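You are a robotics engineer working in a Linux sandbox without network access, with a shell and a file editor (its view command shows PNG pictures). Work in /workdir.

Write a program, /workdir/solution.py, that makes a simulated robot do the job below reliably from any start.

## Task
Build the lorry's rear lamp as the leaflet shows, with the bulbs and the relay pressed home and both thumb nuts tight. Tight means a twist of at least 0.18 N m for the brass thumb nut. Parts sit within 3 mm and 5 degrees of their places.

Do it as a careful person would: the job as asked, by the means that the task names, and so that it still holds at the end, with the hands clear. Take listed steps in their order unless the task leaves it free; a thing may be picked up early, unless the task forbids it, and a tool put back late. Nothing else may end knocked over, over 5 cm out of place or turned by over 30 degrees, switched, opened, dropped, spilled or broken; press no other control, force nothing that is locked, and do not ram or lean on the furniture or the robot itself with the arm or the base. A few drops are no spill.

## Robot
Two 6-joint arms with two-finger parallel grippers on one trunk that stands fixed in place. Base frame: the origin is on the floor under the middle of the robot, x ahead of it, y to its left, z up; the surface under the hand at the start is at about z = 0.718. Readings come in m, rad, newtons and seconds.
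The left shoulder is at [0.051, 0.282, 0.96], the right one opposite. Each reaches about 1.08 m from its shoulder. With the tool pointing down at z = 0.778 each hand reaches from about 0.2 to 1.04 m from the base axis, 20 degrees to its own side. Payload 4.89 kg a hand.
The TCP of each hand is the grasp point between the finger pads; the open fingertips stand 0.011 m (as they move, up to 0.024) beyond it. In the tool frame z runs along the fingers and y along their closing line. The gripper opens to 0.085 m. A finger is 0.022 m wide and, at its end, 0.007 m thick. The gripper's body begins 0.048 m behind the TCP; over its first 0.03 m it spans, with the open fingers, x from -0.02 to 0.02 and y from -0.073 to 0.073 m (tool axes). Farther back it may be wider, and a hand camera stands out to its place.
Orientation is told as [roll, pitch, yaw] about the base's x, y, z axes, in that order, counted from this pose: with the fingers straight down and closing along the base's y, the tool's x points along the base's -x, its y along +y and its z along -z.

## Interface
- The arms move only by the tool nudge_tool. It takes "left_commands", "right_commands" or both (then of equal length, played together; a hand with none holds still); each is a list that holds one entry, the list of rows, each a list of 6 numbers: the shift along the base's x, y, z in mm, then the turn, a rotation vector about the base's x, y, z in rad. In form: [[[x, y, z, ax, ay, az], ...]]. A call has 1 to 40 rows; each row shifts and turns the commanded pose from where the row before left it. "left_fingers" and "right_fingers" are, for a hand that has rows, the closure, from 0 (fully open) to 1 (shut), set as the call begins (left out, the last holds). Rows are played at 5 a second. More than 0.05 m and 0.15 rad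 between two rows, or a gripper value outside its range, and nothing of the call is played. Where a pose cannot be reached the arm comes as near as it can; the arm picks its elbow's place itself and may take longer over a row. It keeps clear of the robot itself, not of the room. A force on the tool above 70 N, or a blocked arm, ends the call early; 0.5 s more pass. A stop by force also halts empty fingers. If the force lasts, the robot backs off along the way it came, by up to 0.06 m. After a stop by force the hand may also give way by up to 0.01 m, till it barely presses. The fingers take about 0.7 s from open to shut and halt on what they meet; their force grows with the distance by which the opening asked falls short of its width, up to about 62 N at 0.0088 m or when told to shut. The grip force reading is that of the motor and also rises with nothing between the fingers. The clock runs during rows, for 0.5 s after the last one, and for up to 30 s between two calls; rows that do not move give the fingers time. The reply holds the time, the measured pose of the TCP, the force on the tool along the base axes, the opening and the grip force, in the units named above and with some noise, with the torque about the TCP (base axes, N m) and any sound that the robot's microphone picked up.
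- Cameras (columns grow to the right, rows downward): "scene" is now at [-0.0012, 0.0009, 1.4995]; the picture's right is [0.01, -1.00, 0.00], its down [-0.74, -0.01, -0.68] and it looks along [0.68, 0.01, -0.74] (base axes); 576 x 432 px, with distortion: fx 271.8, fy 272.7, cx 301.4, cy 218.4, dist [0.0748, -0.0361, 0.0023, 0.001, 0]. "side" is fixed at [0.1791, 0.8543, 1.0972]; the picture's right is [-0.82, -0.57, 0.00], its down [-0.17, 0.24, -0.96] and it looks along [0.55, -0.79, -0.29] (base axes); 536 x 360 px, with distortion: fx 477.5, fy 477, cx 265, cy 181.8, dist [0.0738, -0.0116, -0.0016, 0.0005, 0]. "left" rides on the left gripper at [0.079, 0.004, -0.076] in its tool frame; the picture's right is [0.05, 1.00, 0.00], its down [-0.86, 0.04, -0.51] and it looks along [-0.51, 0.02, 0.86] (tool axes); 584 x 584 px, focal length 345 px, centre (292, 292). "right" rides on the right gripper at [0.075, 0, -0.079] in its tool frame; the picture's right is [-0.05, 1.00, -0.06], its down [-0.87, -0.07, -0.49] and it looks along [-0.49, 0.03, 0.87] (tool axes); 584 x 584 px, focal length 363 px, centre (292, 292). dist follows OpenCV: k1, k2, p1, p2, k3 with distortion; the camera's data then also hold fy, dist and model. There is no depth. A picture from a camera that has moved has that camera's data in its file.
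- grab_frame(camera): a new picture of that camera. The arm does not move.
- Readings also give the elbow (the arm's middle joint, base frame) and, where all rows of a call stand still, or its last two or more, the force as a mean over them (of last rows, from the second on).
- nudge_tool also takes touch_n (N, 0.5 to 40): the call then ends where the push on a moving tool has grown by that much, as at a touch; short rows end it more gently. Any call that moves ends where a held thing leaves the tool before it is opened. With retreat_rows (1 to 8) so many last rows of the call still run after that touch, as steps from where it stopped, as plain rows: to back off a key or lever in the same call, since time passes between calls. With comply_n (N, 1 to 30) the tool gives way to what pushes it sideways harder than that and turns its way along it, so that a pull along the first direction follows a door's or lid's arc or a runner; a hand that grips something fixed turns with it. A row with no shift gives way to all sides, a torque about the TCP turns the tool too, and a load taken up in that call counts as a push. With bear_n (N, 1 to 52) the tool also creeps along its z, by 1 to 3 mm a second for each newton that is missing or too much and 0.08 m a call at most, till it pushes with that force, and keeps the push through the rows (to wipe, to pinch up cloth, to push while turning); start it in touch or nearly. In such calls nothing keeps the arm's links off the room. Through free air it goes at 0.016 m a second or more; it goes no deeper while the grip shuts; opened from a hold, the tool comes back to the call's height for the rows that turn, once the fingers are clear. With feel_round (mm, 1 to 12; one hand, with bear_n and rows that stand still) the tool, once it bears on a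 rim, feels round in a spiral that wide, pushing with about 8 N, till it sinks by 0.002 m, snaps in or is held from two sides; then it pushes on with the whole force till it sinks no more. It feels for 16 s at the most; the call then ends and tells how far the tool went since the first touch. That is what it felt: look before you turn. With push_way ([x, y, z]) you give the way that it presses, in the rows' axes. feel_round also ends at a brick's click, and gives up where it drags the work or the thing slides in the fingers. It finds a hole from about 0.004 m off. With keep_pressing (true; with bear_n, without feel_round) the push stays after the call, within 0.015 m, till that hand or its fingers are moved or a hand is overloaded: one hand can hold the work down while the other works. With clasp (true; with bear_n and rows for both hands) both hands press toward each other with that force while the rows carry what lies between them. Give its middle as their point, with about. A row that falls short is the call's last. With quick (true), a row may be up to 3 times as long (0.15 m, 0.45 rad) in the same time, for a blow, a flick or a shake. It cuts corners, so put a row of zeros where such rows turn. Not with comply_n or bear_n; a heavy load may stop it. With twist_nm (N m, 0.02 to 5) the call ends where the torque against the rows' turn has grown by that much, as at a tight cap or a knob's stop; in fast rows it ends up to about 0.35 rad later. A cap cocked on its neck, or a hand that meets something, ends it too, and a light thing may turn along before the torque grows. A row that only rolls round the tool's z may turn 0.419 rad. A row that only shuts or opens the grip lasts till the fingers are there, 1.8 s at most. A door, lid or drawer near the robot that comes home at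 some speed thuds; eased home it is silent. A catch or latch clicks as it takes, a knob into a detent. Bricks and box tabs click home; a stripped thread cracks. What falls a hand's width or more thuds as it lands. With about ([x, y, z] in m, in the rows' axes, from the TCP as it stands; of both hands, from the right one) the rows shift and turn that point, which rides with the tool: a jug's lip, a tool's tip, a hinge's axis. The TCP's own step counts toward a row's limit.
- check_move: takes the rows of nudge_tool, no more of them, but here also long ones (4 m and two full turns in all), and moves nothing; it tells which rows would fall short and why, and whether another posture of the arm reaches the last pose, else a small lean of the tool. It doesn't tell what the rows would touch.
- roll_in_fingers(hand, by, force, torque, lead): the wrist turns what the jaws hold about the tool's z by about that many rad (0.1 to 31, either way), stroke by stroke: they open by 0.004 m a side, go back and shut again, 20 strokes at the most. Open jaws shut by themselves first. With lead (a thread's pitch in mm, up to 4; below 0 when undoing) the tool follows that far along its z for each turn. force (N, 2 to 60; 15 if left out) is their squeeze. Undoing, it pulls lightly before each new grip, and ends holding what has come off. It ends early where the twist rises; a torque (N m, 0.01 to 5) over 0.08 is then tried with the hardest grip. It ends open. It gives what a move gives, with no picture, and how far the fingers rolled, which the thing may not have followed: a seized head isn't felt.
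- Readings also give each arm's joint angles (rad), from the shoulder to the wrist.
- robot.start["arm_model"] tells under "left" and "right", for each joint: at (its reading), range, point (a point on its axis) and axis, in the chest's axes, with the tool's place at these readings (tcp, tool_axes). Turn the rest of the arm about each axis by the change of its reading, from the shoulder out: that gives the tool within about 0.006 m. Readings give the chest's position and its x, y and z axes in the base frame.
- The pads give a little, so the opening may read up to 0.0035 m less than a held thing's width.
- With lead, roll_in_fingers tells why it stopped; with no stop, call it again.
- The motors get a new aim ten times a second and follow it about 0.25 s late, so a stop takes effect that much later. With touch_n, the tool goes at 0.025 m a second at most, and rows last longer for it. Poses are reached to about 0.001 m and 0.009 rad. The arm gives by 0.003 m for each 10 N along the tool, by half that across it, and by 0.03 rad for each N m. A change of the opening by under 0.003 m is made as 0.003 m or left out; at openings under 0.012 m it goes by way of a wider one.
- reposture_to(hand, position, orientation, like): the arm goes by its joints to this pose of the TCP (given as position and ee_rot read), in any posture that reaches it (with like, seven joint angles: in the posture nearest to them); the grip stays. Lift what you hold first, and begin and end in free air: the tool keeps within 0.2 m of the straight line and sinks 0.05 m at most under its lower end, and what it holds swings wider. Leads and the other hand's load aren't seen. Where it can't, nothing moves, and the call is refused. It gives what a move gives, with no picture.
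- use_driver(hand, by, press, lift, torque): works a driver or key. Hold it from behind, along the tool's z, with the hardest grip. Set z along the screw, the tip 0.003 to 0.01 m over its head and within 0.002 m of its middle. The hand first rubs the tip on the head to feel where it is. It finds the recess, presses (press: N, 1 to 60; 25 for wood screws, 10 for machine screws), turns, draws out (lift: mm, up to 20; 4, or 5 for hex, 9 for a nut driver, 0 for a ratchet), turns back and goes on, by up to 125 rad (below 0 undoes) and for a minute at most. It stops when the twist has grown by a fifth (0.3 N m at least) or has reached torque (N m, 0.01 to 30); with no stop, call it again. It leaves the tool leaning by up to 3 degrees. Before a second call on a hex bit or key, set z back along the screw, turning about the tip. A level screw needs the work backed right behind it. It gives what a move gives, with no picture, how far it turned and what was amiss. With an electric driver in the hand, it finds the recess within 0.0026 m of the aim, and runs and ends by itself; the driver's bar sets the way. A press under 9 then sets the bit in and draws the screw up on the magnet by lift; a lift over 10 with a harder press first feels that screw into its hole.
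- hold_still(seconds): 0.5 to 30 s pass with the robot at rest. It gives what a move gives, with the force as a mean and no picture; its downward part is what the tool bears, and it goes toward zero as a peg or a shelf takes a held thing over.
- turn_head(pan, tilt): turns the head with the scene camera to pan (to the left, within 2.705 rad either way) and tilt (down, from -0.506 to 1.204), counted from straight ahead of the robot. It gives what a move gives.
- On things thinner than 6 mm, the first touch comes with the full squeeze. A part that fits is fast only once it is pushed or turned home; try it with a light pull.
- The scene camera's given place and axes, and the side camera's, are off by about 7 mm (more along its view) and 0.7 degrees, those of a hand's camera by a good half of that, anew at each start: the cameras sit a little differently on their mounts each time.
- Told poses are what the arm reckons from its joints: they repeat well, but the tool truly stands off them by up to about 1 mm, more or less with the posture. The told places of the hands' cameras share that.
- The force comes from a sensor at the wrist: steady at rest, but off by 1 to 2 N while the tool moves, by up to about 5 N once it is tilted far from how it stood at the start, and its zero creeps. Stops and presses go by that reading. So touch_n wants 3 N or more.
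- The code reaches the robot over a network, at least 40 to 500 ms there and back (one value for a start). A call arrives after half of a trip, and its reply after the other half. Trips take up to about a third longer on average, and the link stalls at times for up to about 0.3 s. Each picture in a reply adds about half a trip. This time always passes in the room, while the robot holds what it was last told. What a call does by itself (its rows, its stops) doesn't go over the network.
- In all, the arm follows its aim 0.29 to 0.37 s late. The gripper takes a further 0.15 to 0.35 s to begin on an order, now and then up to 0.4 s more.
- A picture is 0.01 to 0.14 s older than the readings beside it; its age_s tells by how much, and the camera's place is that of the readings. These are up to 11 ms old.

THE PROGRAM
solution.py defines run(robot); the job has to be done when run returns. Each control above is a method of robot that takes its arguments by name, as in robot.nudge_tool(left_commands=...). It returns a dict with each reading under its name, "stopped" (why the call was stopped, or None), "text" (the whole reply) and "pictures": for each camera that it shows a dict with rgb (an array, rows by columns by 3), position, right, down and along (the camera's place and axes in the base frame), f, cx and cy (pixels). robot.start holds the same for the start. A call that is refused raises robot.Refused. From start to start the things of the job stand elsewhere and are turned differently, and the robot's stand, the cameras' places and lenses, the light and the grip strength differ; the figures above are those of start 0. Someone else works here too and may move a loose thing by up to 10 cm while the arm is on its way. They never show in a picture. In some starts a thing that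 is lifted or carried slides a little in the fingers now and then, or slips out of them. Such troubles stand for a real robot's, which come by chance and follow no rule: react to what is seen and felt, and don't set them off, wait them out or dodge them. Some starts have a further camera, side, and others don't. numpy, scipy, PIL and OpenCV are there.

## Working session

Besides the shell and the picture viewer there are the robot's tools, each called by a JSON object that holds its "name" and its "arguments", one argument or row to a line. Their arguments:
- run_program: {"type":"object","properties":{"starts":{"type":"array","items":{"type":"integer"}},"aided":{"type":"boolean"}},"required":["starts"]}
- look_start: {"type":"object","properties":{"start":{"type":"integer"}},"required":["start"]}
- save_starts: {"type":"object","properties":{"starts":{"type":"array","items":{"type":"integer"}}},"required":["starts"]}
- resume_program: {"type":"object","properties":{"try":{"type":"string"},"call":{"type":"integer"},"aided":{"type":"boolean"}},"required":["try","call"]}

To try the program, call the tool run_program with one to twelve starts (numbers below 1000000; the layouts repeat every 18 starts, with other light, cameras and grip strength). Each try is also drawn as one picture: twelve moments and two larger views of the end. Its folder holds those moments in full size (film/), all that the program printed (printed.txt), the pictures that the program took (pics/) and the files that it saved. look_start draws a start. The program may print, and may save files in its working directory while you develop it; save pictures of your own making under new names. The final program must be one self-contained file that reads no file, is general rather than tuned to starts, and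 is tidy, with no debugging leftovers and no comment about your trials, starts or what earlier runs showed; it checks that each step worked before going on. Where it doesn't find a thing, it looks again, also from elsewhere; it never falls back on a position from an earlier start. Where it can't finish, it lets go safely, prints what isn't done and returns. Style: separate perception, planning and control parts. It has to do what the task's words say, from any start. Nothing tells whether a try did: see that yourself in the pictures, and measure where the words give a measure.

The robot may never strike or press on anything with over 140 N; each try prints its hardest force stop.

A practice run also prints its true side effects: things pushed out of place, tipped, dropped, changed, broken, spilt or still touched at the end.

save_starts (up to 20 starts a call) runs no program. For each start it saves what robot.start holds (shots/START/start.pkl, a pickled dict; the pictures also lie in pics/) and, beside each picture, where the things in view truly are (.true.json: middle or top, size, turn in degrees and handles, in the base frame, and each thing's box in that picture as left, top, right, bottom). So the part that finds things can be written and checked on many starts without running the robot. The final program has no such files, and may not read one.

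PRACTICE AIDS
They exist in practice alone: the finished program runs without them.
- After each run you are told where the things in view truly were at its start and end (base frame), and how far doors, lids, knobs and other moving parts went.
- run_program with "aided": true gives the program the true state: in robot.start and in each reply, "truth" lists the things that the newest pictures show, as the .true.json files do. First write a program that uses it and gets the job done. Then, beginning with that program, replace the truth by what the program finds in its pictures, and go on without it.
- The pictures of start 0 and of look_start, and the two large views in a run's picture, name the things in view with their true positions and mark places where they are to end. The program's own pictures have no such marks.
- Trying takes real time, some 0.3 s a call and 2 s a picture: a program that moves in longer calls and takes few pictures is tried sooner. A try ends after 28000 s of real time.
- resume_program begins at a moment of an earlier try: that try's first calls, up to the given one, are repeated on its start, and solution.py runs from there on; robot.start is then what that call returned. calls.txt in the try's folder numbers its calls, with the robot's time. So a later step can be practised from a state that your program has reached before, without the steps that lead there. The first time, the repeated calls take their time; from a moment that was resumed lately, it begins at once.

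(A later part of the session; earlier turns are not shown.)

{"name": "run_program", "arguments": {
  "starts": [0,7,9,12],
  "aided": true
}}

```text
start 0: the program ran to its end; ended at 133 s after 74 calls; force stops 0; side effects: none; picture: runs/004_start0/film.png
truly, at the start (base frame, m): lamp reflector middle [0.588, 0.426, 0.73], turned -58.0 degrees; amber lamp lens middle [0.709, -0.231, 0.753], turned 52.0 degrees; lamp reflector middle [0.616, 0.201, 0.736], turned -85.0 degrees; red lamp lens middle [0.826, -0.382, 0.749], turned 133.0 degrees; lamp reflector middle [0.844, 0.259, 0.739], turned -158.0 degrees; white lamp lens middle [0.535, -0.123, 0.745], turned 85.0 degrees; chrome lamp bezel middle [0.885, 0.019, 0.741], turned -85.0 degrees; lamp bulb middle [0.739, 0.274, 0.737], turned 150.0 degrees; lamp bulb middle [0.919, 0.302, 0.728], turned -42.0 degrees; lamp bulb middle [0.548, 0.291, 0.728], turned -22.0 degrees; brass thumb nut middle [0.6, 0.041, 0.725], turned -36.0 degrees; brass thumb nut middle [0.831, -0.253, 0.734], turned 45.0 degrees; flasher relay middle [0.957, -0.391, 0.731], turned -53.0 degrees; rear lamp housing middle [0.737, 0.006, 0.747], turned -85.0 degrees; lamp kit board middle [0.788, 0.01, 0.73], turned -85.0 degrees; teal bike shorts middle [0.799, -0.562, 0.751], its own corners (two of the hem, then the upper outer ends) [[0.751, -0.556, 0.719], [0.767, -0.673, 0.719], [0.877, -0.678, 0.723], [0.889, -0.526, 0.721]], the middle of its top edge [0.827, -0.637, 0.719], 19% lying open
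truly, at the end (base frame, m): lamp reflector middle [0.588, 0.426, 0.73], turned -58.0 degrees; amber lamp lens middle [0.709, -0.231, 0.753], turned 52.0 degrees; lamp reflector middle [0.616, 0.201, 0.736], turned -85.0 degrees; red lamp lens middle [0.826, -0.382, 0.749], turned 133.0 degrees; lamp reflector middle [0.845, 0.259, 0.739], turned -158.0 degrees; white lamp lens middle [0.535, -0.123, 0.745], turned 85.0 degrees; chrome lamp bezel middle [0.885, 0.019, 0.741], turned -85.0 degrees; lamp bulb middle [0.739, 0.274, 0.737], turned 150.0 degrees; lamp bulb middle [0.919, 0.302, 0.728], turned -42.0 degrees; lamp bulb middle [0.548, 0.291, 0.728], turned -22.0 degrees; brass thumb nut middle [0.6, 0.041, 0.725], turned -36.0 degrees; brass thumb nut middle [0.831, -0.253, 0.734], turned 45.0 degrees; flasher relay middle [0.957, -0.391, 0.731], turned -53.0 degrees; rear lamp housing middle [0.737, 0.006, 0.747], turned -85.0 degrees; lamp kit board middle [0.788, 0.01, 0.73], turned -85.0 degrees; lamp leaflet middle [1.055, 0.009, 0.851], turned -82.0 degrees
0.    -0.002] 75.3
right 2 [ 0.4301 -0.3379 -0.1237] [ 0.    -0.002  0.005] 78.0
right 3 [-0.0761  0.4458  0.2462] [-0.0065  0.0032 -0.0033] 81.6
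right 4 [ 0.7023  0.563  -0.198 ] [0.0079 0.0058 0.005 ] 85.1
right 5 [-0.8535 -0.549  -0.0633] [-0.0021  0.0024  0.0039] 89.7
right 6 [ 0.2755  0.3455 -0.6217] [ 0.0019  0.0041 -0.0033] 92.7
right 7 [-0.3768 -0.5265  0.3031] [ 0.0047 -0.     -0.003 ] 95.2
right 8 [-0.3397  0.2478  0.302 ] [-0.0007 -0.0027  0.0032] 98.6
right 9 [ 0.2504 -0.664  -0.6142] [-0.0002  0.0054 -0.0031] 101.6
above t 107.0 p [0.7172, -0.1138, 0.7888] rot [0.004, -0.003, 0.005] F [-0.1, -0.5, 0.4] T [0.1, -0.02, -0.01] op 0.0 50.4 
  stopped: stopped in row 27 (right hand): the force on the tool changed by as much as was asked; the commanded pose now lies on the row's line, as far along as the tool got
touch t 113.3 p [0.7176, -0.1135, 0.7658] rot [-0.005, -0.002, -0.004] F [0.5, 0.0, 0.8] T [0.03, 0.01, -0.01] op 0.0 49.6 
time: 113.3
left_position: [0.4506, 0.5, 1.0003]
left_ee_rot: [-0.002, 0.002, -0.002]
left_wrist_force: [0.6, 0.2, 0.8]
left_wrist_torque: [-0.02, 0.07, 0.0]
left_opening: 0.0853
left_gripper_force: 0
rest t 114.7 p [0.7176, -0.1135, 0.7658] rot [-0.005, -0.002, -0.004] F [0.4, -0.2, 0.5] T [0.03, 0.02, 0.0] op 0.0 50.0 
down t 116.3 p [0.7176, -0.1135, 0.7658] rot [-0.005, -0.002, -0.004] F [0.3, -0.3, 0.4] T [0.04, 0.03, 0.0] op 0.0 50.0 
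down t 117.9 p [0.7176, -0.1135, 0.7658] rot [-0.005, -0.002, -0.004] F [0.4, -0.5, 2.9] T [0.04, 0.1, 0.0] op 0.0 51.7 
down t 119.5 p [0.7176, -0.1135, 0.7658] rot [-0.005, -0.002, -0.004] F [-0.1, -0.3, 3.1] T [0.03, 0.03, 0.01] op 0.0 51.5 
down t 121.1 p [0.7176, -0.1135, 0.7657] rot [-0.005, -0.002, -0.004] F [-0.5, -0.7, 4.9] T [0.04, 0.07, 0.01] op 0.0 51.9 
up t 122.7 p [0.7176, -0.1135, 0.7657] rot [-0.005, -0.002, -0.004] F [-0.4, -1.1, 5.0] T [0.09, 0.1, 0.0] op 0.0 51.6 
up t 124.3 p [0.7176, -0.1135, 0.7658] rot [-0.005, -0.002, -0.004] F [-0.2, -0.4, 3.2] T [0.05, 0.03, -0.01] op 0.0 51.9 
up t 125.9 p [0.7176, -0.1135, 0.7658] rot [-0.005, -0.004, -0.004] F [0.5, -0.5, 0.5] T [0.06, 0.04, 0.0] op 0.0 49.1 
up t 127.5 p [0.7174, -0.1135, 0.7669] rot [-0.005, -0.004, -0.004] F [0.4, -0.3, 0.1] T [0.04, 0.05, -0.01] op 0.0 49.5 
up t 129.1 p [0.7174, -0.1135, 0.7668] rot [-0.005, -0.002, -0.004] F [0.3, -0.6, 0.1] T [0.09, 0.03, -0.01] op 0.0 49.8 
up t 130.7 p [0.7175, -0.1135, 0.7678] rot [-0.005, -0.004, -0.004] F [0.0, -0.2, 0.0] T [0.04, -0.01, -0.01] op 0.0 49.6

start 7: the program ran to its end; ended at 133 s after 74 calls; force stops 0; side effects: none; picture: runs/004_start7/film.png
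truly, at the start (base frame, m): lamp reflector middle [0.665, 0.425, 0.73], turned 94.0 degrees; amber lamp lens middle [0.627, -0.394, 0.752], turned 62.0 degrees; lamp reflector middle [0.529, 0.196, 0.73], turned 144.0 degrees; red lamp lens middle [0.779, -0.408, 0.751], turned -81.0 degrees; lamp reflector middle [0.756, 0.444, 0.73], turned -140.0 degrees; white lamp lens middle [0.608, -0.216, 0.754], turned 11.0 degrees; chrome lamp bezel middle [0.846, -0.019, 0.741], turned 109.0 degrees; lamp bulb middle [0.8, 0.303, 0.737], turned -7.0 degrees; lamp bulb middle [0.662, 0.189, 0.737], turned 176.0 degrees; lamp bulb middle [0.882, 0.407, 0.728], turned -39.0 degrees; brass thumb nut middle [0.963, -0.405, 0.725], turned -9.0 degrees; brass thumb nut middle [0.852, -0.183, 0.734], turned -159.0 degrees; flasher relay middle [0.924, -0.267, 0.731], turned 120.0 degrees; rear lamp housing middle [0.691, -0.001, 0.747], turned -92.0 degrees; lamp kit board middle [0.744, -0.002, 0.73], turned -92.0 degrees; teal bike shorts middle [0.686, -0.572, 0.75], its own corners (two of the hem, then the upper outer ends) [[0.639, -0.56, 0.719], [0.641, -0.678, 0.719], [0.75, -0.696, 0.722], [0.78, -0.547, 0.72]], the middle of its top edge [0.705, -0.649, 0.719], 19% lying open
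truly, at the end (base frame, m): lamp reflector middle [0.665, 0.425, 0.73], turned 94.0 degrees; amber lamp lens middle [0.627, -0.394, 0.752], turned 62.0 degrees; lamp reflector middle [0.529, 0.196, 0.73], turned 144.0 degrees; red lamp lens middle [0.779, -0.408, 0.751], turned -81.0 degrees; lamp reflector middle [0.756, 0.444, 0.73], turned -140.0 degrees; white lamp lens middle [0.608, -0.216, 0.754], turned 11.0 degrees; chrome lamp bezel middle [0.846, -0.019, 0.741], turned 109.0 degrees; lamp bulb middle [0.801, 0.303, 0.737], turned -7.0 degrees; lamp bulb middle [0.662, 0.189, 0.737], turned 176.0 degrees; lamp bulb middle [0.882, 0.407, 0.728], turned -39.0 degrees; brass thumb nut middle [0.963, -0.405, 0.725], turned -9.0 degrees; brass thumb nut middle [0.852, -0.183, 0.734], turned -159.0 degrees; flasher relay middle [0.924, -0.267, 0.731], turned 120.0 degrees; rear lamp housing middle [0.691, -0.001, 0.747], turned -92.0 degrees; lamp kit board middle [0.744, -0.002, 0.73], turned -92.0 degrees; lamp leaflet middle [1.021, -0.012, 0.85], turned -92.0 degrees
5461 -0.1445] [0. 0. 0.] 73.3
right 1 [-0.8524 -0.1756 -0.1976] [0. 0. 0.] 75.5
right 2 [ 0.3019 -0.292   0.2381] [0. 0. 0.] 78.2
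right 3 [ 0.6406  0.3489 -0.0445] [-0.0036  0.0027 -0.0003] 81.9
right 4 [ 0.1463  0.0969 -0.019 ] [ 0.002   0.0035 -0.002 ] 85.3
right 5 [-1.0047 -0.0893 -0.9048] [-0.0016 -0.0011  0.0054] 89.8
right 6 [-0.1887 -0.2316  0.4011] [ 0.0047 -0.002  -0.0053] 92.9
right 7 [ 0.5917  0.226  -0.4352] [0.0007 0.     0.002 ] 95.3
right 8 [ 0.1948 -0.2853  0.381 ] [ 0.001  -0.0017 -0.0018] 98.8
right 9 [ 0.6104  0.4392 -0.8807] [ 0.0017  0.0047 -0.0001] 101.8
above t 107.3 p [0.6711, -0.1207, 0.7882] rot [0.0, -0.002, 0.0] F [-0.4, 0.1, 0.8] T [-0.02, -0.06, 0.01] op 0.0 46.7 
  stopped: stopped in row 26 (right hand): the force on the tool changed by as much as was asked; the commanded pose now lies on the row's line, as far along as the tool got
touch t 113.5 p [0.6717, -0.1204, 0.7661] rot [0.0, -0.002, -0.002] F [0.4, 0.8, 0.7] T [-0.11, 0.02, 0.01] op 0.0 46.2 
time: 113.5
left_position: [0.4502, 0.4991, 0.9994]
left_ee_rot: [-0.002, -0.003, 0.002]
left_wrist_force: [0.1, -0.2, 0.7]
left_wrist_torque: [0.03, 0.0, 0.0]
left_opening: 0.0851
left_gripper_force:
rest t 114.9 p [0.6716, -0.1204, 0.7661] rot [0.0, -0.002, -0.002] F [0.0, 0.4, 0.2] T [-0.08, 0.02, 0.02] op 0.0 46.5 
down t 116.5 p [0.6716, -0.1204, 0.7661] rot [0.0, -0.002, -0.002] F [0.1, 0.6, 0.2] T [-0.1, 0.01, 0.01] op 0.0 46.0 
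down t 118.1 p [0.6717, -0.1204, 0.7661] rot [0.0, -0.002, -0.002] F [0.2, 0.6, 2.8] T [-0.12, 0.08, 0.0] op 0.0 53.2 
down t 119.7 p [0.6717, -0.1204, 0.7661] rot [0.0, -0.002, -0.002] F [0.0, 0.9, 2.7] T [-0.17, 0.06, 0.0] op 0.0 54.1 
down t 121.3 p [0.6717, -0.1204, 0.7661] rot [0.0, 0.0, -0.002] F [-0.9, 0.0, 4.9] T [-0.09, 0.03, 0.02] op 0.0 54.0 
up t 122.9 p [0.6717, -0.1204, 0.7661] rot [0.0, 0.0, -0.002] F [-0.6, 0.5, 5.0] T [-0.14, 0.09, 0.01] op 0.0 54.1 
up t 124.5 p [0.6717, -0.1204, 0.7661] rot [0.0, -0.002, -0.002] F [-0.3, 0.6, 2.8] T [-0.12, 0.03, 0.02] op 0.0 54.3 
up t 126.1 p [0.6717, -0.1204, 0.7661] rot [0.0, -0.002, -0.002] F [0.0, 0.5, 0.6] T [-0.1, -0.01, 0.01] op 0.0 45.9 
up t 127.7 p [0.6715, -0.1203, 0.7673] rot [0.0, -0.002, -0.002] F [0.1, 0.5, 0.0] T [-0.09, 0.03, 0.01] op 0.0 46.7 
up t 129.3 p [0.6714, -0.1203, 0.7673] rot [0.0, -0.002, -0.002] F [0.1, 0.4, 0.2] T [-0.07, 0.01, 0.0] op 0.0 46.0 
up t 130.9 p [0.6715, -0.1204, 0.768] rot [0.0, -0.002, -0.002] F [0.0, 0.7, 0.0] T [-0.1, -0.01, -0.01] op 0.0 46.2

start 9: the program ran to its end; ended at 126 s after 74 calls; force stops 0; side effects: none; picture: runs/004_start9/film.png
truly, at the start (base frame, m): lamp reflector middle [0.609, 0.426, 0.739], turned -22.0 degrees; amber lamp lens middle [0.74, -0.121, 0.754], turned -124.0 degrees; lamp reflector middle [0.563, 0.246, 0.736], turned 100.0 degrees; red lamp lens middle [0.773, -0.281, 0.754], turned 4.0 degrees; lamp reflector middle [0.792, 0.447, 0.739], turned -58.0 degrees; white lamp lens middle [0.628, -0.151, 0.754], turned -16.0 degrees; chrome lamp bezel middle [0.856, 0.123, 0.741], turned 89.0 degrees; lamp bulb middle [0.745, 0.342, 0.752], turned -78.0 degrees; lamp bulb middle [0.661, 0.53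, 0.728], turned 80.0 degrees; lamp bulb middle [0.804, 0.327, 0.737], turned -147.0 degrees; brass thumb nut middle [1.069, -0.205, 0.725], turned -57.0 degrees; brass thumb nut middle [0.864, -0.106, 0.734], turned 116.0 degrees; flasher relay middle [0.902, -0.199, 0.74], turned -118.0 degrees; rear lamp housing middle [0.692, 0.085, 0.747], turned -83.0 degrees; lamp kit board middle [0.745, 0.092, 0.73], turned -83.0 degrees; teal bike shorts middle [0.776, -0.48, 0.75], its own corners (two of the hem, then the upper outer ends) [[0.727, -0.475, 0.719], [0.747, -0.592, 0.719], [0.857, -0.592, 0.722], [0.864, -0.441, 0.72]], the middle of its top edge [0.806, -0.553, 0.719], 19% lying open
truly, at the end (base frame, m): lamp reflector middle [0.609, 0.426, 0.739], turned -22.0 degrees; amber lamp lens middle [0.74, -0.121, 0.754], turned -124.0 degrees; lamp reflector middle [0.563, 0.246, 0.736], turned 100.0 degrees; red lamp lens middle [0.773, -0.281, 0.754], turned 4.0 degrees; lamp reflector middle [0.792, 0.447, 0.739], turned -58.0 degrees; white lamp lens middle [0.628, -0.151, 0.754], turned -16.0 degrees; chrome lamp bezel middle [0.856, 0.123, 0.741], turned 89.0 degrees; lamp bulb middle [0.745, 0.342, 0.752], turned -78.0 degrees; lamp bulb middle [0.661, 0.53, 0.728], turned 80.0 degrees; lamp bulb middle [0.804, 0.327, 0.737], turned -147.0 degrees; brass thumb nut middle [1.069, -0.205, 0.725], turned -57.0 degrees; brass thumb nut middle [0.864, -0.106, 0.734], turned 116.0 degrees; flasher relay middle [0.902, -0.199, 0.74], turned -116.0 degrees; rear lamp housing middle [0.692, 0.086, 0.747], turned -83.0 degrees; lamp kit board middle [0.745, 0.092, 0.73], turned -83.0 degrees; lamp leaflet middle [1.024, 0.093, 0.85], turned -83.0 degrees
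] 70.3
right 1 [0.2638 0.1811 0.2466] [ 0.005  0.004 -0.005] 72.3
right 2 [-0.1814 -0.1207 -0.4522] [-0.004  0.001  0.004] 74.8
right 3 [0.7104 0.1756 0.6299] [ 0.0042 -0.0048 -0.0013] 78.2
right 4 [0.6307 0.0163 0.6399] [-0.0027 -0.0007  0.005 ] 81.5
right 5 [-2.6943 -1.596  -1.0138] [ 0.0056 -0.0067 -0.0031] 85.8
right 6 [2.131  1.3461 0.5452] [ 0.0009  0.0071 -0.0017] 88.8
right 7 [-0.4804  0.5176 -0.0693] [ 0.0007 -0.001   0.    ] 91.0
right 8 [ 0.5033 -0.1232 -0.0601] [0.0045 0.0003 0.0022] 94.2
right 9 [0.487  0.0335 0.2549] [-0.0044 -0.0005  0.0019] 97.1
above t 102.3 p [0.6721, -0.0352, 0.7875] rot [-0.004, 0.002, 0.002] F [0.3, 0.5, 0.1] T [-0.06, 0.04, 0.0] op 0.0 39.7 
  stopped: stopped in row 24 (right hand): the force on the tool changed by as much as was asked; the commanded pose now lies on the row's line, as far along as the tool got
touch t 107.7 p [0.6727, -0.0352, 0.766] rot [0.004, 0.003, 0.002] F [0.2, 0.1, 0.7] T [-0.05, 0.04, -0.02] op 0.0 39.5 
time: 107.7
left_position: [0.4496, 0.5003, 1.0]
left_ee_rot: [0.005, -0.004, -0.002]
left_wrist_force: [0.0, -0.5, -0.2]
left_wrist_torque: [0.07, 0.03, -0.01]
left_opening: 0.0851
left_gripper_force
rest t 109.1 p [0.6728, -0.0352, 0.766] rot [0.005, 0.003, 0.002] F [0.2, 0.2, 0.5] T [-0.05, 0.04, -0.01] op 0.0 39.9 
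down t 110.6 p [0.6728, -0.0352, 0.766] rot [0.005, 0.003, 0.002] F [0.1, 0.4, 0.4] T [-0.07, 0.02, -0.02] op 0.0 40.1 
down t 112.1 p [0.6728, -0.0351, 0.766] rot [0.004, 0.002, 0.002] F [-0.3, 0.1, 2.8] T [-0.05, 0.0, -0.02] op 0.0 39.7 
down t 113.6 p [0.6728, -0.0351, 0.766] rot [0.004, 0.002, 0.002] F [-0.4, 0.1, 3.0] T [-0.05, -0.01, -0.02] op 0.0 40.0 
down t 115.1 p [0.6728, -0.0351, 0.766] rot [0.004, 0.002, 0.002] F [-0.9, -0.3, 5.2] T [-0.06, 0.0, -0.03] op 0.0 39.9 
up t 116.7 p [0.6728, -0.0351, 0.766] rot [0.004, 0.002, 0.002] F [-0.2, 0.0, 3.4] T [-0.05, 0.01, -0.01] op 0.0 39.8 
up t 118.2 p [0.6728, -0.0351, 0.766] rot [0.004, 0.002, 0.002] F [-0.3, 0.1, 3.3] T [-0.07, 0.01, -0.02] op 0.0 39.6 
up t 119.7 p [0.6728, -0.0351, 0.766] rot [0.004, 0.003, 0.002] F [0.0, -0.1, 0.7] T [-0.02, 0.01, -0.01] op 0.0 39.4 
up t 121.2 p [0.6724, -0.0349, 0.767] rot [0.005, 0.003, 0.002] F [0.2, 0.3, 0.3] T [-0.05, 0.02, -0.03] op 0.0 39.3 
up t 122.7 p [0.6724, -0.0349, 0.7669] rot [0.005, 0.003, 0.002] F [0.4, 0.1, 0.2] T [-0.02, 0.06, -0.02] op 0.0 39.5 
up t 124.2 p [0.6727, -0.0348, 0.768] rot [0.005, 0.003, 0.002] F [0.2, 0.2, 0.3] T [-0.02, 0.01, -0.03] op 0.0 39.5

start 12: the program ran to its end; ended at 161 s after 74 calls; force stops 0; side effects: none; picture: runs/004_start12/film.png
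truly, at the start (base frame, m): lamp reflector middle [0.729, 0.411, 0.726], turned 57.0 degrees; amber lamp lens middle [0.534, -0.223, 0.74], turned 106.0 degrees; lamp reflector middle [0.701, 0.282, 0.734], turned -33.0 degrees; red lamp lens middle [0.84, -0.449, 0.74], turned 65.0 degrees; lamp reflector middle [0.839, 0.212, 0.734], turned 161.0 degrees; white lamp lens middle [0.618, -0.374, 0.749], turned -81.0 degrees; chrome lamp bezel middle [0.869, -0.054, 0.736], turned -74.0 degrees; lamp bulb middle [0.637, 0.217, 0.732], turned -54.0 degrees; lamp bulb middle [0.602, 0.093, 0.724], turned 34.0 degrees; lamp bulb middle [0.797, 0.148, 0.732], turned -125.0 degrees; brass thumb nut middle [0.804, -0.327, 0.729], turned -52.0 degrees; brass thumb nut middle [0.847, -0.303, 0.729], turned 131.0 degrees; flasher relay middle [0.815, -0.229, 0.735], turned -119.0 degrees; rear lamp housing middle [0.709, -0.034, 0.742], turned -92.0 degrees; lamp kit board middle [0.76, -0.035, 0.725], turned -92.0 degrees
truly, at the end (base frame, m): lamp reflector middle [0.729, 0.411, 0.726], turned 57.0 degrees; amber lamp lens middle [0.534, -0.223, 0.74], turned 106.0 degrees; lamp reflector middle [0.702, 0.282, 0.734], turned -33.0 degrees; red lamp lens middle [0.84, -0.449, 0.74], turned 65.0 degrees; lamp reflector middle [0.839, 0.212, 0.734], turned 161.0 degrees; white lamp lens middle [0.618, -0.374, 0.749], turned -81.0 degrees; chrome lamp bezel middle [0.869, -0.054, 0.736], turned -74.0 degrees; lamp bulb middle [0.637, 0.217, 0.732], turned -54.0 degrees; lamp bulb middle [0.602, 0.093, 0.724], turned 34.0 degrees; lamp bulb middle [0.797, 0.147, 0.732], turned -125.0 degrees; brass thumb nut middle [0.804, -0.327, 0.729], turned -52.0 degrees; brass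 thumb nut middle [0.847, -0.303, 0.729], turned 131.0 degrees; flasher relay middle [0.815, -0.229, 0.735], turned -115.0 degrees; rear lamp housing middle [0.709, -0.034, 0.742], turned -92.0 degrees; lamp kit board middle [0.76, -0.035, 0.725], turned -92.0 degrees; lamp leaflet middle [1.026, -0.031, 0.846], turned -93.0 degrees
 [0.    0.002 0.   ] 90.5
right 2 [ 0.6146  0.7221 -0.4499] [ 0.    -0.002  0.   ] 93.9
right 3 [ 0.0856  0.4893 -0.1946] [ 0.0053  0.0011 -0.0003] 98.4
right 4 [-0.0954 -0.0125  0.2005] [ 0.0005  0.0009 -0.002 ] 102.7
right 5 [-0.7551  0.2494  0.172 ] [-0.0066 -0.0027  0.0017] 108.0
right 6 [ 0.1748 -0.2681  0.0592] [0.0047 0.0021 0.0057] 111.8
right 7 [-0.0171  0.014   0.2755] [-0.0013  0.     -0.002 ] 115.0
right 8 [ 0.0953  0.0365 -0.6995] [-0.0032  0.0016  0.0002] 119.3
right 9 [ 0.189   0.5852 -0.1068] [ 0.0012 -0.0026  0.0039] 123.3
above t 129.8 p [0.6889, -0.1545, 0.7841] rot [-0.002, 0.002, -0.004] F [-0.1, -0.1, -0.2] T [0.01, -0.03, 0.01] op 0.0 45.5 
  stopped: stopped in row 27 (right hand): the force on the tool changed by as much as was asked; the commanded pose now lies on the row's line, as far along as the tool got
touch t 137.1 p [0.6893, -0.1542, 0.7607] rot [-0.002, 0.002, 0.005] F [-0.1, 0.3, 0.0] T [-0.05, -0.03, -0.01] op 0.0 46.6 
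time: 137.1
left_position: [0.4492, 0.4991, 1.0]
left_ee_rot: [0.003, 0.004, -0.002]
left_wrist_force: [0.2, -0.2, 0.3]
left_wrist_torque: [0.02, 0.01, 0.02]
left_opening: 0.0853
left_gripper_force: 0
rest t 138.9 p [0.6893, -0.1542, 0.7607] rot [-0.002, 0.002, 0.005] F [0.0, 0.4, -0.2] T [-0.06, -0.01, 0.0] op 0.0 46.0 
down t 140.8 p [0.6893, -0.1542, 0.7607] rot [-0.002, 0.002, 0.005] F [0.1, 0.2, -0.1] T [-0.04, 0.0, 0.01] op 0.0 46.3 
down t 142.8 p [0.6893, -0.1542, 0.7607] rot [-0.002, 0.002, 0.005] F [-0.5, 0.2, 2.1] T [-0.05, -0.01, 0.0] op 0.0 46.6 
down t 144.7 p [0.6893, -0.1542, 0.7607] rot [-0.002, 0.002, 0.005] F [-0.3, 0.1, 2.4] T [-0.03, 0.0, 0.02] op 0.0 47.0 
down t 146.7 p [0.6893, -0.1542, 0.7607] rot [-0.002, 0.002, 0.005] F [-1.3, -0.1, 4.3] T [-0.04, -0.02, -0.01] op 0.0 47.0 
up t 148.6 p [0.6893, -0.1541, 0.7607] rot [-0.002, 0.002, 0.005] F [-1.2, -0.1, 4.5] T [-0.04, 0.0, 0.0] op 0.0 47.1 
up t 150.5 p [0.6893, -0.1541, 0.7607] rot [-0.002, 0.002, 0.005] F [-0.5, 0.1, 2.3] T [-0.03, -0.01, 0.0] op 0.0 46.7 
up t 152.4 p [0.6893, -0.1542, 0.7607] rot [-0.002, 0.002, 0.005] F [-0.1, 0.3, -0.2] T [-0.04, -0.02, 0.0] op 0.0 46.2 
up t 154.4 p [0.689, -0.1545, 0.7617] rot [-0.002, 0.002, 0.005] F [0.6, 0.2, -0.5] T [-0.03, 0.09, -0.01] op 0.0 45.3 
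up t 156.3 p [0.689, -0.1545, 0.7617] rot [-0.002, 0.002, 0.005] F [0.7, 0.1, -0.6] T [-0.01, 0.09, 0.01] op 0.0 46.0 
up t 158.2 p [0.6892, -0.1544, 0.7626] rot [-0.002, 0.002, 0.005] F [0.3, 0.7, -0.6] T [-0.1, 0.04, 0.0] op 0.0 45.6
```

```bash
cd /workdir; ls runs; head -36 runs/004*/printed.txt | cut -c1-220
```

```text
002_start10
003_start0
004_start0
004_start12
004_start7
004_start9
==> runs/004_start0/printed.txt <==
left 0 [-0.1177 -0.3557 -0.336 ] [0. 0. 0.] 5.8
left 1 [ 0.0414  0.5395 -0.0353] [0. 0. 0.] 8.0
left 2 [-0.097  -0.2855  0.3851] [ 0.     0.    -0.002] 10.6
left 3 [-0.4362  0.217  -0.436 ] [0.0026 0.0025 0.0013] 14.3
left 4 [0.1789 0.0105 0.3519] [0.002  0.0046 0.003 ] 17.7
left 5 [ 0.1814  0.606  -1.0065] [ 0.0001  0.0002 -0.0069] 22.1
left 6 [-0.1445 -0.2108  0.1701] [ 0.0038 -0.0009  0.0034] 25.1
left 7 [ 0.3466 -0.1592  0.1823] [ 0.0013  0.002  -0.002 ] 27.7
left 8 [-0.1429  0.0103  0.1519] [ 0.0011 -0.0041  0.0038] 31.1
left 9 [ 0.3343 -0.4188  0.7337] [-0.0019 -0.0007  0.0001] 34.1
above t 39.5 p [0.7168, 0.1264, 0.7889] rot [0.002, 0.0, 0.003] F [0.0, -0.1, 1.0] T [0.01, 0.0, 0.01] op 0.0 49.6 
  stopped: stopped in row 27 (left hand): the force on the tool changed by as much as was asked; the commanded pose now lies on the row's line, as far along as the tool got
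touch t 45.8 p [0.7168, 0.1265, 0.7656] rot [0.002, 0.0, 0.005] F [0.4, 0.1, 1.6] T [0.0, 0.01, 0.01] op 0.0 52.0 
time: 45.8
left_position: [0.7168, 0.1265, 0.7656]
left_ee_rot: [0.002, 0.0, 0.005]
left_wrist_force: [0.4, 0.1, 1.6]
left_wrist_torque: [0.0, 0.01, 0.01]
left_opening: 0.0
left_gripper_force: 52.0
le
rest t 47.2 p [0.7168, 0.1265, 0.7656] rot [0.002, 0.0, 0.005] F [0.3, 0.0, 0.9] T [0.02, 0.02, 0.01] op 0.0 49.9 
down t 48.8 p [0.7168, 0.1264, 0.7656] rot [0.002, 0.0, 0.005] F [0.2, 0.0, 3.1] T [0.03, 0.09, 0.01] op 0.0 51.5 
down t 50.5 p [0.7168, 0.1264, 0.7656] rot [0.002, 0.0, 0.005] F [-0.2, 0.1, 3.2] T [0.02, 0.02, 0.02] op 0.0 51.5 
down t 52.1 p [0.7168, 0.1264, 0.7656] rot [0.002, 0.0, 0.005] F [-0.9, 0.7, 5.2] T [-0.01, 0.02, 0.01] op 0.0 51.5 
down t 53.7 p [0.7168, 0.1264, 0.7656] rot [0.002, 0.0, 0.005] F [-0.5, 0.5, 5.2] T [0.01, 0.09, 0.02] op 0.0 52.0 
up t 55.3 p [0.7168, 0.1264, 0.7656] rot [0.002, 0.0, 0.005] F [-0.7, 0.5, 6.0] T [0.01, 0.06, 0.02] op 0.0 51.8 
up t 56.9 p [0.7168, 0.1264, 0.7656] rot [0.002, 0.0, 0.005] F [-0.3, 0.0, 3.1] T [0.04, 0.01, 0.02] op 0.0 51.8 
up t 58.5 p [0.7168, 0.1264, 0.7656] rot [0.002, 0.0, 0.005] F [0.0, 0.1, 0.8] T [0.0, -0.01, 0.01] op 0.0 49.2 
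up t 60.1 p [0.717, 0.1265, 0.7667] rot [0.002, 0.0, 0.005] F [0.5, 0.4, 0.6] T [-0.05, 0.06, 0.0] op 0.0 49.1 
up t 61.7 p [0.717, 0.1265, 0.7666] rot [0.002, 0.0, 0.005] F [0.5, 0.3, 0.7] T [-0.03, 0.07, 0.0] op 0.0 49.4 
up t 63.3 p [0.7169, 0.1263, 0.7678] rot [0.002, 0.0, 0.005] F [0.4, 0.1, 0.6] T [-0.02, 0.05, -0.01] op 0.0 49.5 
right 0 [-0.7387 -0.207  -1.0538] [ 0.     0.    -0.002] 73.1
right 1 [-0.481   0.108   0.5491] [ 0.     0.    -0.002] 75.3
right 2 [ 0.4301 -0.3379 -0.1237] [ 0.    -0.002  0.005] 78.0
right 3 [-0.0761  0.4458  0.2462] [-0.0065  0.0032 -0.0033] 81.6

==> runs/004_start12/printed.txt <==
left 0 [-0.116  -0.1492  0.2156] [0. 0. 0.] 6.1
left 1 [-0.2617  0.6433  0.1912] [0. 0. 0.] 9.2
left 2 [0.2453 0.1166 0.0295] [0.    0.    0.002] 12.6
left 3 [0.5477 0.3319 0.2156] [0.0036 0.0027 0.0013] 17.1
left 4 [-0.4656 -0.575   0.4514] [-0.0017 -0.001  -0.002 ] 21.3
left 5 [-13.3363   6.8012   0.6363] [-0.0384 -0.006  -0.2072] 26.0
left 6 [-0.943  -0.0974  0.441 ] [-0.0009 -0.0019  0.0037] 30.1
left 7 [ 0.4519  0.247  -0.3201] [-0.0017 -0.      0.002 ] 33.3
left 8 [ 0.1768 -0.5319  0.0514] [-0.0036 -0.0002 -0.0082] 37.7
left 9 [-0.0045 -0.0527 -0.1947] [-0.0026  0.0012  0.0051] 41.5
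above t 48.2 p [0.6892, 0.0856, 0.7835] rot [0.0, -0.002, 0.002] F [0.0, -0.5, 0.9] T [0.06, 0.01, 0.03] op 0.0 40.1 
  stopped: stopped in row 27 (left hand): the force on the tool changed by as much as was asked; the commanded pose now lies on the row's line, as far along as the tool got
touch t 55.2 p [0.6898, 0.0866, 0.761] rot [0.0, -0.002, 0.002] F [-0.1, -0.1, 1.0] T [-0.01, -0.03, 0.03] op 0.0 46.8 
time: 55.2
left_position: [0.6898, 0.0866, 0.761]
left_ee_rot: [0.0, -0.002, 0.002]
left_wrist_force: [-0.1, -0.1, 1.0]
left_wrist_torque: [-0.01, -0.03, 0.03]
left_opening: 0.0
left_gripper_force: 46
rest t 57.0 p [0.6898, 0.0866, 0.761] rot [0.0, -0.002, 0.002] F [-0.4, -0.1, 0.6] T [0.0, -0.06, 0.03] op 0.0 40.6 
down t 59.0 p [0.6898, 0.0866, 0.761] rot [0.0, -0.002, 0.002] F [-0.3, -0.2, 0.9] T [0.01, -0.03, 0.03] op 0.0 40.6 
down t 60.9 p [0.6898, 0.0866, 0.7609] rot [0.0, -0.002, 0.002] F [-0.7, -0.2, 3.1] T [0.03, -0.03, 0.04] op 0.0 47.0 
down t 62.8 p [0.6898, 0.0866, 0.7609] rot [0.0, -0.002, 0.002] F [-0.5, -0.4, 3.3] T [0.06, 0.01, 0.02] op 0.0 46.4 
down t 64.8 p [0.6898, 0.0866, 0.7609] rot [0.0, -0.002, 0.002] F [-1.6, 0.4, 5.7] T [0.01, -0.03, 0.02] op 0.0 47.0 
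up t 66.9 p [0.6898, 0.0866, 0.7609] rot [0.0, -0.002, 0.002] F [-0.6, 0.0, 3.5] T [0.02, -0.01, 0.03] op 0.0 46.9 
up t 68.8 p [0.6898, 0.0866, 0.7609] rot [0.0, -0.002, 0.002] F [-0.6, 0.0, 3.2] T [0.02, 0.0, 0.04] op 0.0 46.9 
up t 70.8 p [0.6898, 0.0865, 0.761] rot [0.0, -0.002, 0.002] F [0.0, -0.3, 0.7] T [0.01, -0.02, 0.04] op 0.0 40.1 
up t 72.8 p [0.6897, 0.0862, 0.7621] rot [0.0, -0.002, 0.002] F [-0.1, 0.0, 0.5] T [-0.01, -0.02, 0.02] op 0.0 40.0 
up t 74.8 p [0.6897, 0.0862, 0.7621] rot [0.0, -0.002, 0.002] F [-0.1, 0.0, 0.2] T [-0.01, -0.02, 0.03] op 0.0 40.6 
up t 76.7 p [0.6898, 0.0865, 0.7629] rot [0.0, -0.002, 0.002] F [-0.2, -0.1, 0.4] T [0.0, -0.03, 0.02] op 0.0 40.7 
right 0 [-0.3414  0.3825 -0.5946] [0.    0.002 0.   ] 87.4
right 1 [-0.4856 -0.7757  0.3037] [0.    0.002 0.   ] 90.5
right 2 [ 0.6146  0.7221 -0.4499] [ 0.    -0.002  0.   ] 93.9
right 3 [ 0.0856  0.4893 -0.1946] [ 0.0053  0.0011 -0.0003] 98.4
right 4 [-0.0954 -0.0125  0.2005] [ 0.0005  0.0009 -0.002 ] 102.7

==> runs/004_start7/printed.txt <==
left 0 [-0.1577 -0.2885 -0.5014] [0. 0. 0.] 5.8
left 1 [-0.2453  0.1646  0.0836] [0. 0. 0.] 8.0
left 2 [ 0.2025  0.3981 -0.2265] [0. 0. 0.] 10.7
left 3 [ 0.3769 -0.5181  0.3986] [0.0039 0.0007 0.0003] 14.4
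left 4 [-0.338   0.4846 -0.805 ] [ 0.0016  0.0032 -0.    ] 17.8
left 5 [0.0691 0.1789 0.8604] [-0.0012 -0.0014 -0.0019] 22.3
left 6 [-0.1907  0.2958  0.3955] [-0.0019  0.0021  0.0013] 25.3
left 7 [ 0.6873  0.0187 -0.4963] [ 0.0033 -0.002   0.    ] 27.8
left 8 [-0.0281  0.2338 -0.005 ] [-0.0042 -0.0033 -0.0032] 31.3
left 9 [0.0317 0.2121 0.5396] [0.0003 0.0022 0.0041] 34.3
above t 40.0 p [0.6706, 0.1183, 0.7882] rot [0.005, 0.0, 0.002] F [0.2, 0.2, 0.1] T [-0.02, 0.02, 0.02] op 0.0 50.8 
  stopped: stopped in row 26 (left hand): the force on the tool changed by as much as was asked; the commanded pose now lies on the row's line, as far along as the tool got
touch t 46.0 p [0.6706, 0.1185, 0.7661] rot [0.005, 0.0, 0.002] F [0.5, 0.0, 0.6] T [0.01, 0.02, 0.03] op 0.0 51.4 
time: 46.0
left_position: [0.6706, 0.1185, 0.7661]
left_ee_rot: [0.005, 0.0, 0.002]
left_wrist_force: [0.5, 0.0, 0.6]
left_wrist_torque: [0.01, 0.02, 0.03]
left_opening: 0.0
left_gripper_force: 51.4
l
rest t 47.4 p [0.6706, 0.1185, 0.7661] rot [0.005, 0.0, 0.002] F [0.3, 0.0, 0.1] T [0.01, 0.03, 0.02] op 0.0 50.7 
down t 49.0 p [0.6706, 0.1185, 0.7661] rot [0.005, 0.0, 0.002] F [-0.1, 0.3, 0.4] T [-0.04, -0.01, 0.03] op 0.0 51.5 
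down t 50.6 p [0.6706, 0.1185, 0.7661] rot [0.005, 0.0, 0.002] F [-0.1, 0.4, 2.7] T [-0.02, 0.05, 0.01] op 0.0 51.6 
down t 52.2 p [0.6706, 0.1185, 0.7661] rot [0.005, 0.0, 0.002] F [0.0, 0.4, 2.6] T [-0.03, 0.04, 0.03] op 0.0 51.3 
down t 53.8 p [0.6706, 0.1185, 0.7661] rot [0.005, 0.0, 0.002] F [-0.9, 0.9, 5.2] T [-0.03, 0.05, 0.01] op 0.0 51.4 
up t 55.4 p [0.6706, 0.1185, 0.7661] rot [0.005, 0.0, 0.002] F [0.0, 0.5, 2.6] T [-0.02, 0.05, 0.01] op 0.0 51.5 
up t 57.0 p [0.6706, 0.1185, 0.7661] rot [0.005, 0.0, 0.002] F [0.0, 0.0, 2.6] T [0.05, 0.05, 0.01] op 0.0 51.1 
up t 58.6 p [0.6706, 0.1185, 0.7661] rot [0.005, -0.001, 0.002] F [0.3, 0.0, 0.2] T [0.01, 0.01, 0.02] op 0.0 51.0 
up t 60.2 p [0.6706, 0.1184, 0.7671] rot [0.005, -0.001, 0.002] F [0.1, -0.1, -0.1] T [0.03, 0.01, 0.02] op 0.0 51.3 
up t 61.8 p [0.6706, 0.1184, 0.7671] rot [0.005, 0.0, 0.002] F [0.0, 0.1, 0.0] T [0.0, 0.0, 0.01] op 0.0 51.1 
up t 63.5 p [0.6705, 0.1183, 0.768] rot [0.005, -0.001, 0.002] F [0.1, 0.1, -0.2] T [0.0, 0.0, 0.02] op 0.0 51.3 
right 0 [-0.177  -0.5461 -0.1445] [0. 0. 0.] 73.3
right 1 [-0.8524 -0.1756 -0.1976] [0. 0. 0.] 75.5
right 2 [ 0.3019 -0.292   0.2381] [0. 0. 0.] 78.2
right 3 [ 0.6406  0.3489 -0.0445] [-0.0036  0.0027 -0.0003] 81.9

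==> runs/004_start9/printed.txt <==
left 0 [-0.7209 -0.278   0.2218] [-0.002 -0.     0.003] 6.4
left 1 [ 0.183   0.0907 -0.605 ] [ 0.002 -0.004 -0.005] 8.5
left 2 [ 0.3358 -0.0743  0.3322] [0.003 0.005 0.003] 10.9
left 3 [0.5576 0.2128 0.4218] [-0.0009  0.0049 -0.0017] 14.6
left 4 [-0.1344  0.0891  0.8275] [-0.0027  0.0007 -0.    ] 17.8
left 5 [ 0.5075 -0.2029 -1.6609] [ 0.0008  0.0009 -0.0019] 22.1
left 6 [-0.3919 -0.0988  1.1129] [-0.0028  0.0051 -0.003 ] 24.9
left 7 [ 0.2471  0.1448 -1.0037] [ 0.0053 -0.003   0.009 ] 27.1
left 8 [-0.1638 -0.1644  0.6275] [-0.0025  0.0037 -0.0022] 30.2
left 9 [ 0.3134 -0.6884 -0.264 ] [-0.0019 -0.0007 -0.0009] 33.0
above t 38.2 p [0.672, 0.205, 0.7883] rot [-0.002, 0.002, -0.002] F [0.4, -0.4, 0.1] T [0.05, 0.05, 0.0] op 0.0 37.2 
  stopped: stopped in row 26 (left hand): the force on the tool changed by as much as was asked; the commanded pose now lies on the row's line, as far along as the tool got
touch t 44.2 p [0.6716, 0.2049, 0.7651] rot [-0.002, 0.002, -0.002] F [0.1, 0.9, 0.6] T [-0.13, 0.0, 0.01] op 0.0 39.8 
time: 44.2
left_position: [0.6716, 0.2049, 0.7651]
left_ee_rot: [-0.002, 0.002, -0.002]
left_wrist_force: [0.1, 0.9, 0.6]
left_wrist_torque: [-0.13, 0.0, 0.01]
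left_opening: 0.0
left_gripper_force: 39
rest t 45.5 p [0.6716, 0.2049, 0.7651] rot [-0.002, 0.002, -0.002] F [0.0, 0.7, 0.1] T [-0.1, 0.01, 0.01] op 0.0 37.4 
down t 47.0 p [0.6716, 0.2049, 0.7651] rot [-0.002, 0.002, -0.002] F [0.0, 0.7, 0.2] T [-0.11, 0.01, 0.01] op 0.0 36.9 
down t 48.6 p [0.6716, 0.2052, 0.7651] rot [-0.002, 0.002, -0.002] F [-0.3, 0.3, 2.8] T [-0.11, 0.0, -0.01] op 0.0 43.1 
down t 50.1 p [0.6716, 0.2052, 0.7651] rot [-0.002, 0.0, -0.002] F [-1.0, 0.1, 5.2] T [-0.1, -0.01, -0.02] op 0.0 43.0 
down t 51.6 p [0.6716, 0.2052, 0.7651] rot [-0.002, 0.0, -0.002] F [-1.1, 0.3, 5.1] T [-0.12, -0.02, -0.01] op 0.0 42.9 
up t 53.1 p [0.6716, 0.2052, 0.7651] rot [-0.002, 0.0, -0.002] F [-1.0, 0.3, 5.0] T [-0.11, -0.02, -0.02] op 0.0 42.5 
up t 54.6 p [0.6716, 0.2052, 0.7651] rot [-0.002, 0.002, -0.002] F [-0.2, 0.1, 2.9] T [-0.09, 0.01, 0.0] op 0.0 42.7 
up t 56.1 p [0.6716, 0.2053, 0.7651] rot [-0.002, 0.002, -0.002] F [-0.2, 1.0, 0.5] T [-0.12, -0.02, 0.01] op 0.0 37.3 
up t 57.7 p [0.6717, 0.2053, 0.7661] rot [-0.002, 0.002, -0.002] F [0.0, 0.2, 0.1] T [-0.04, 0.01, 0.0] op 0.0 36.7 
up t 59.2 p [0.6717, 0.2053, 0.7661] rot [-0.002, 0.002, -0.002] F [0.0, 0.6, 0.1] T [-0.09, 0.01, 0.0] op 0.0 37.6 
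up t 60.7 p [0.6718, 0.2051, 0.767] rot [-0.002, 0.002, -0.002] F [0.1, 0.1, 0.2] T [-0.02, 0.02, 0.0] op 0.0 37.6 
right 0 [-0.0158  0.755   0.1299] [ 0.    -0.002  0.003] 70.3
right 1 [0.2638 0.1811 0.2466] [ 0.005  0.004 -0.005] 72.3
right 2 [-0.1814 -0.1207 -0.4522] [-0.004  0.001  0.004] 74.8
right 3 [0.7104 0.1756 0.6299] [ 0.0042 -0.0048 -0.0013] 78.2
right 4 [0.6307 0.0163 0.6399] [-0.0027 -0.0007  0.005 ] 81.5
```

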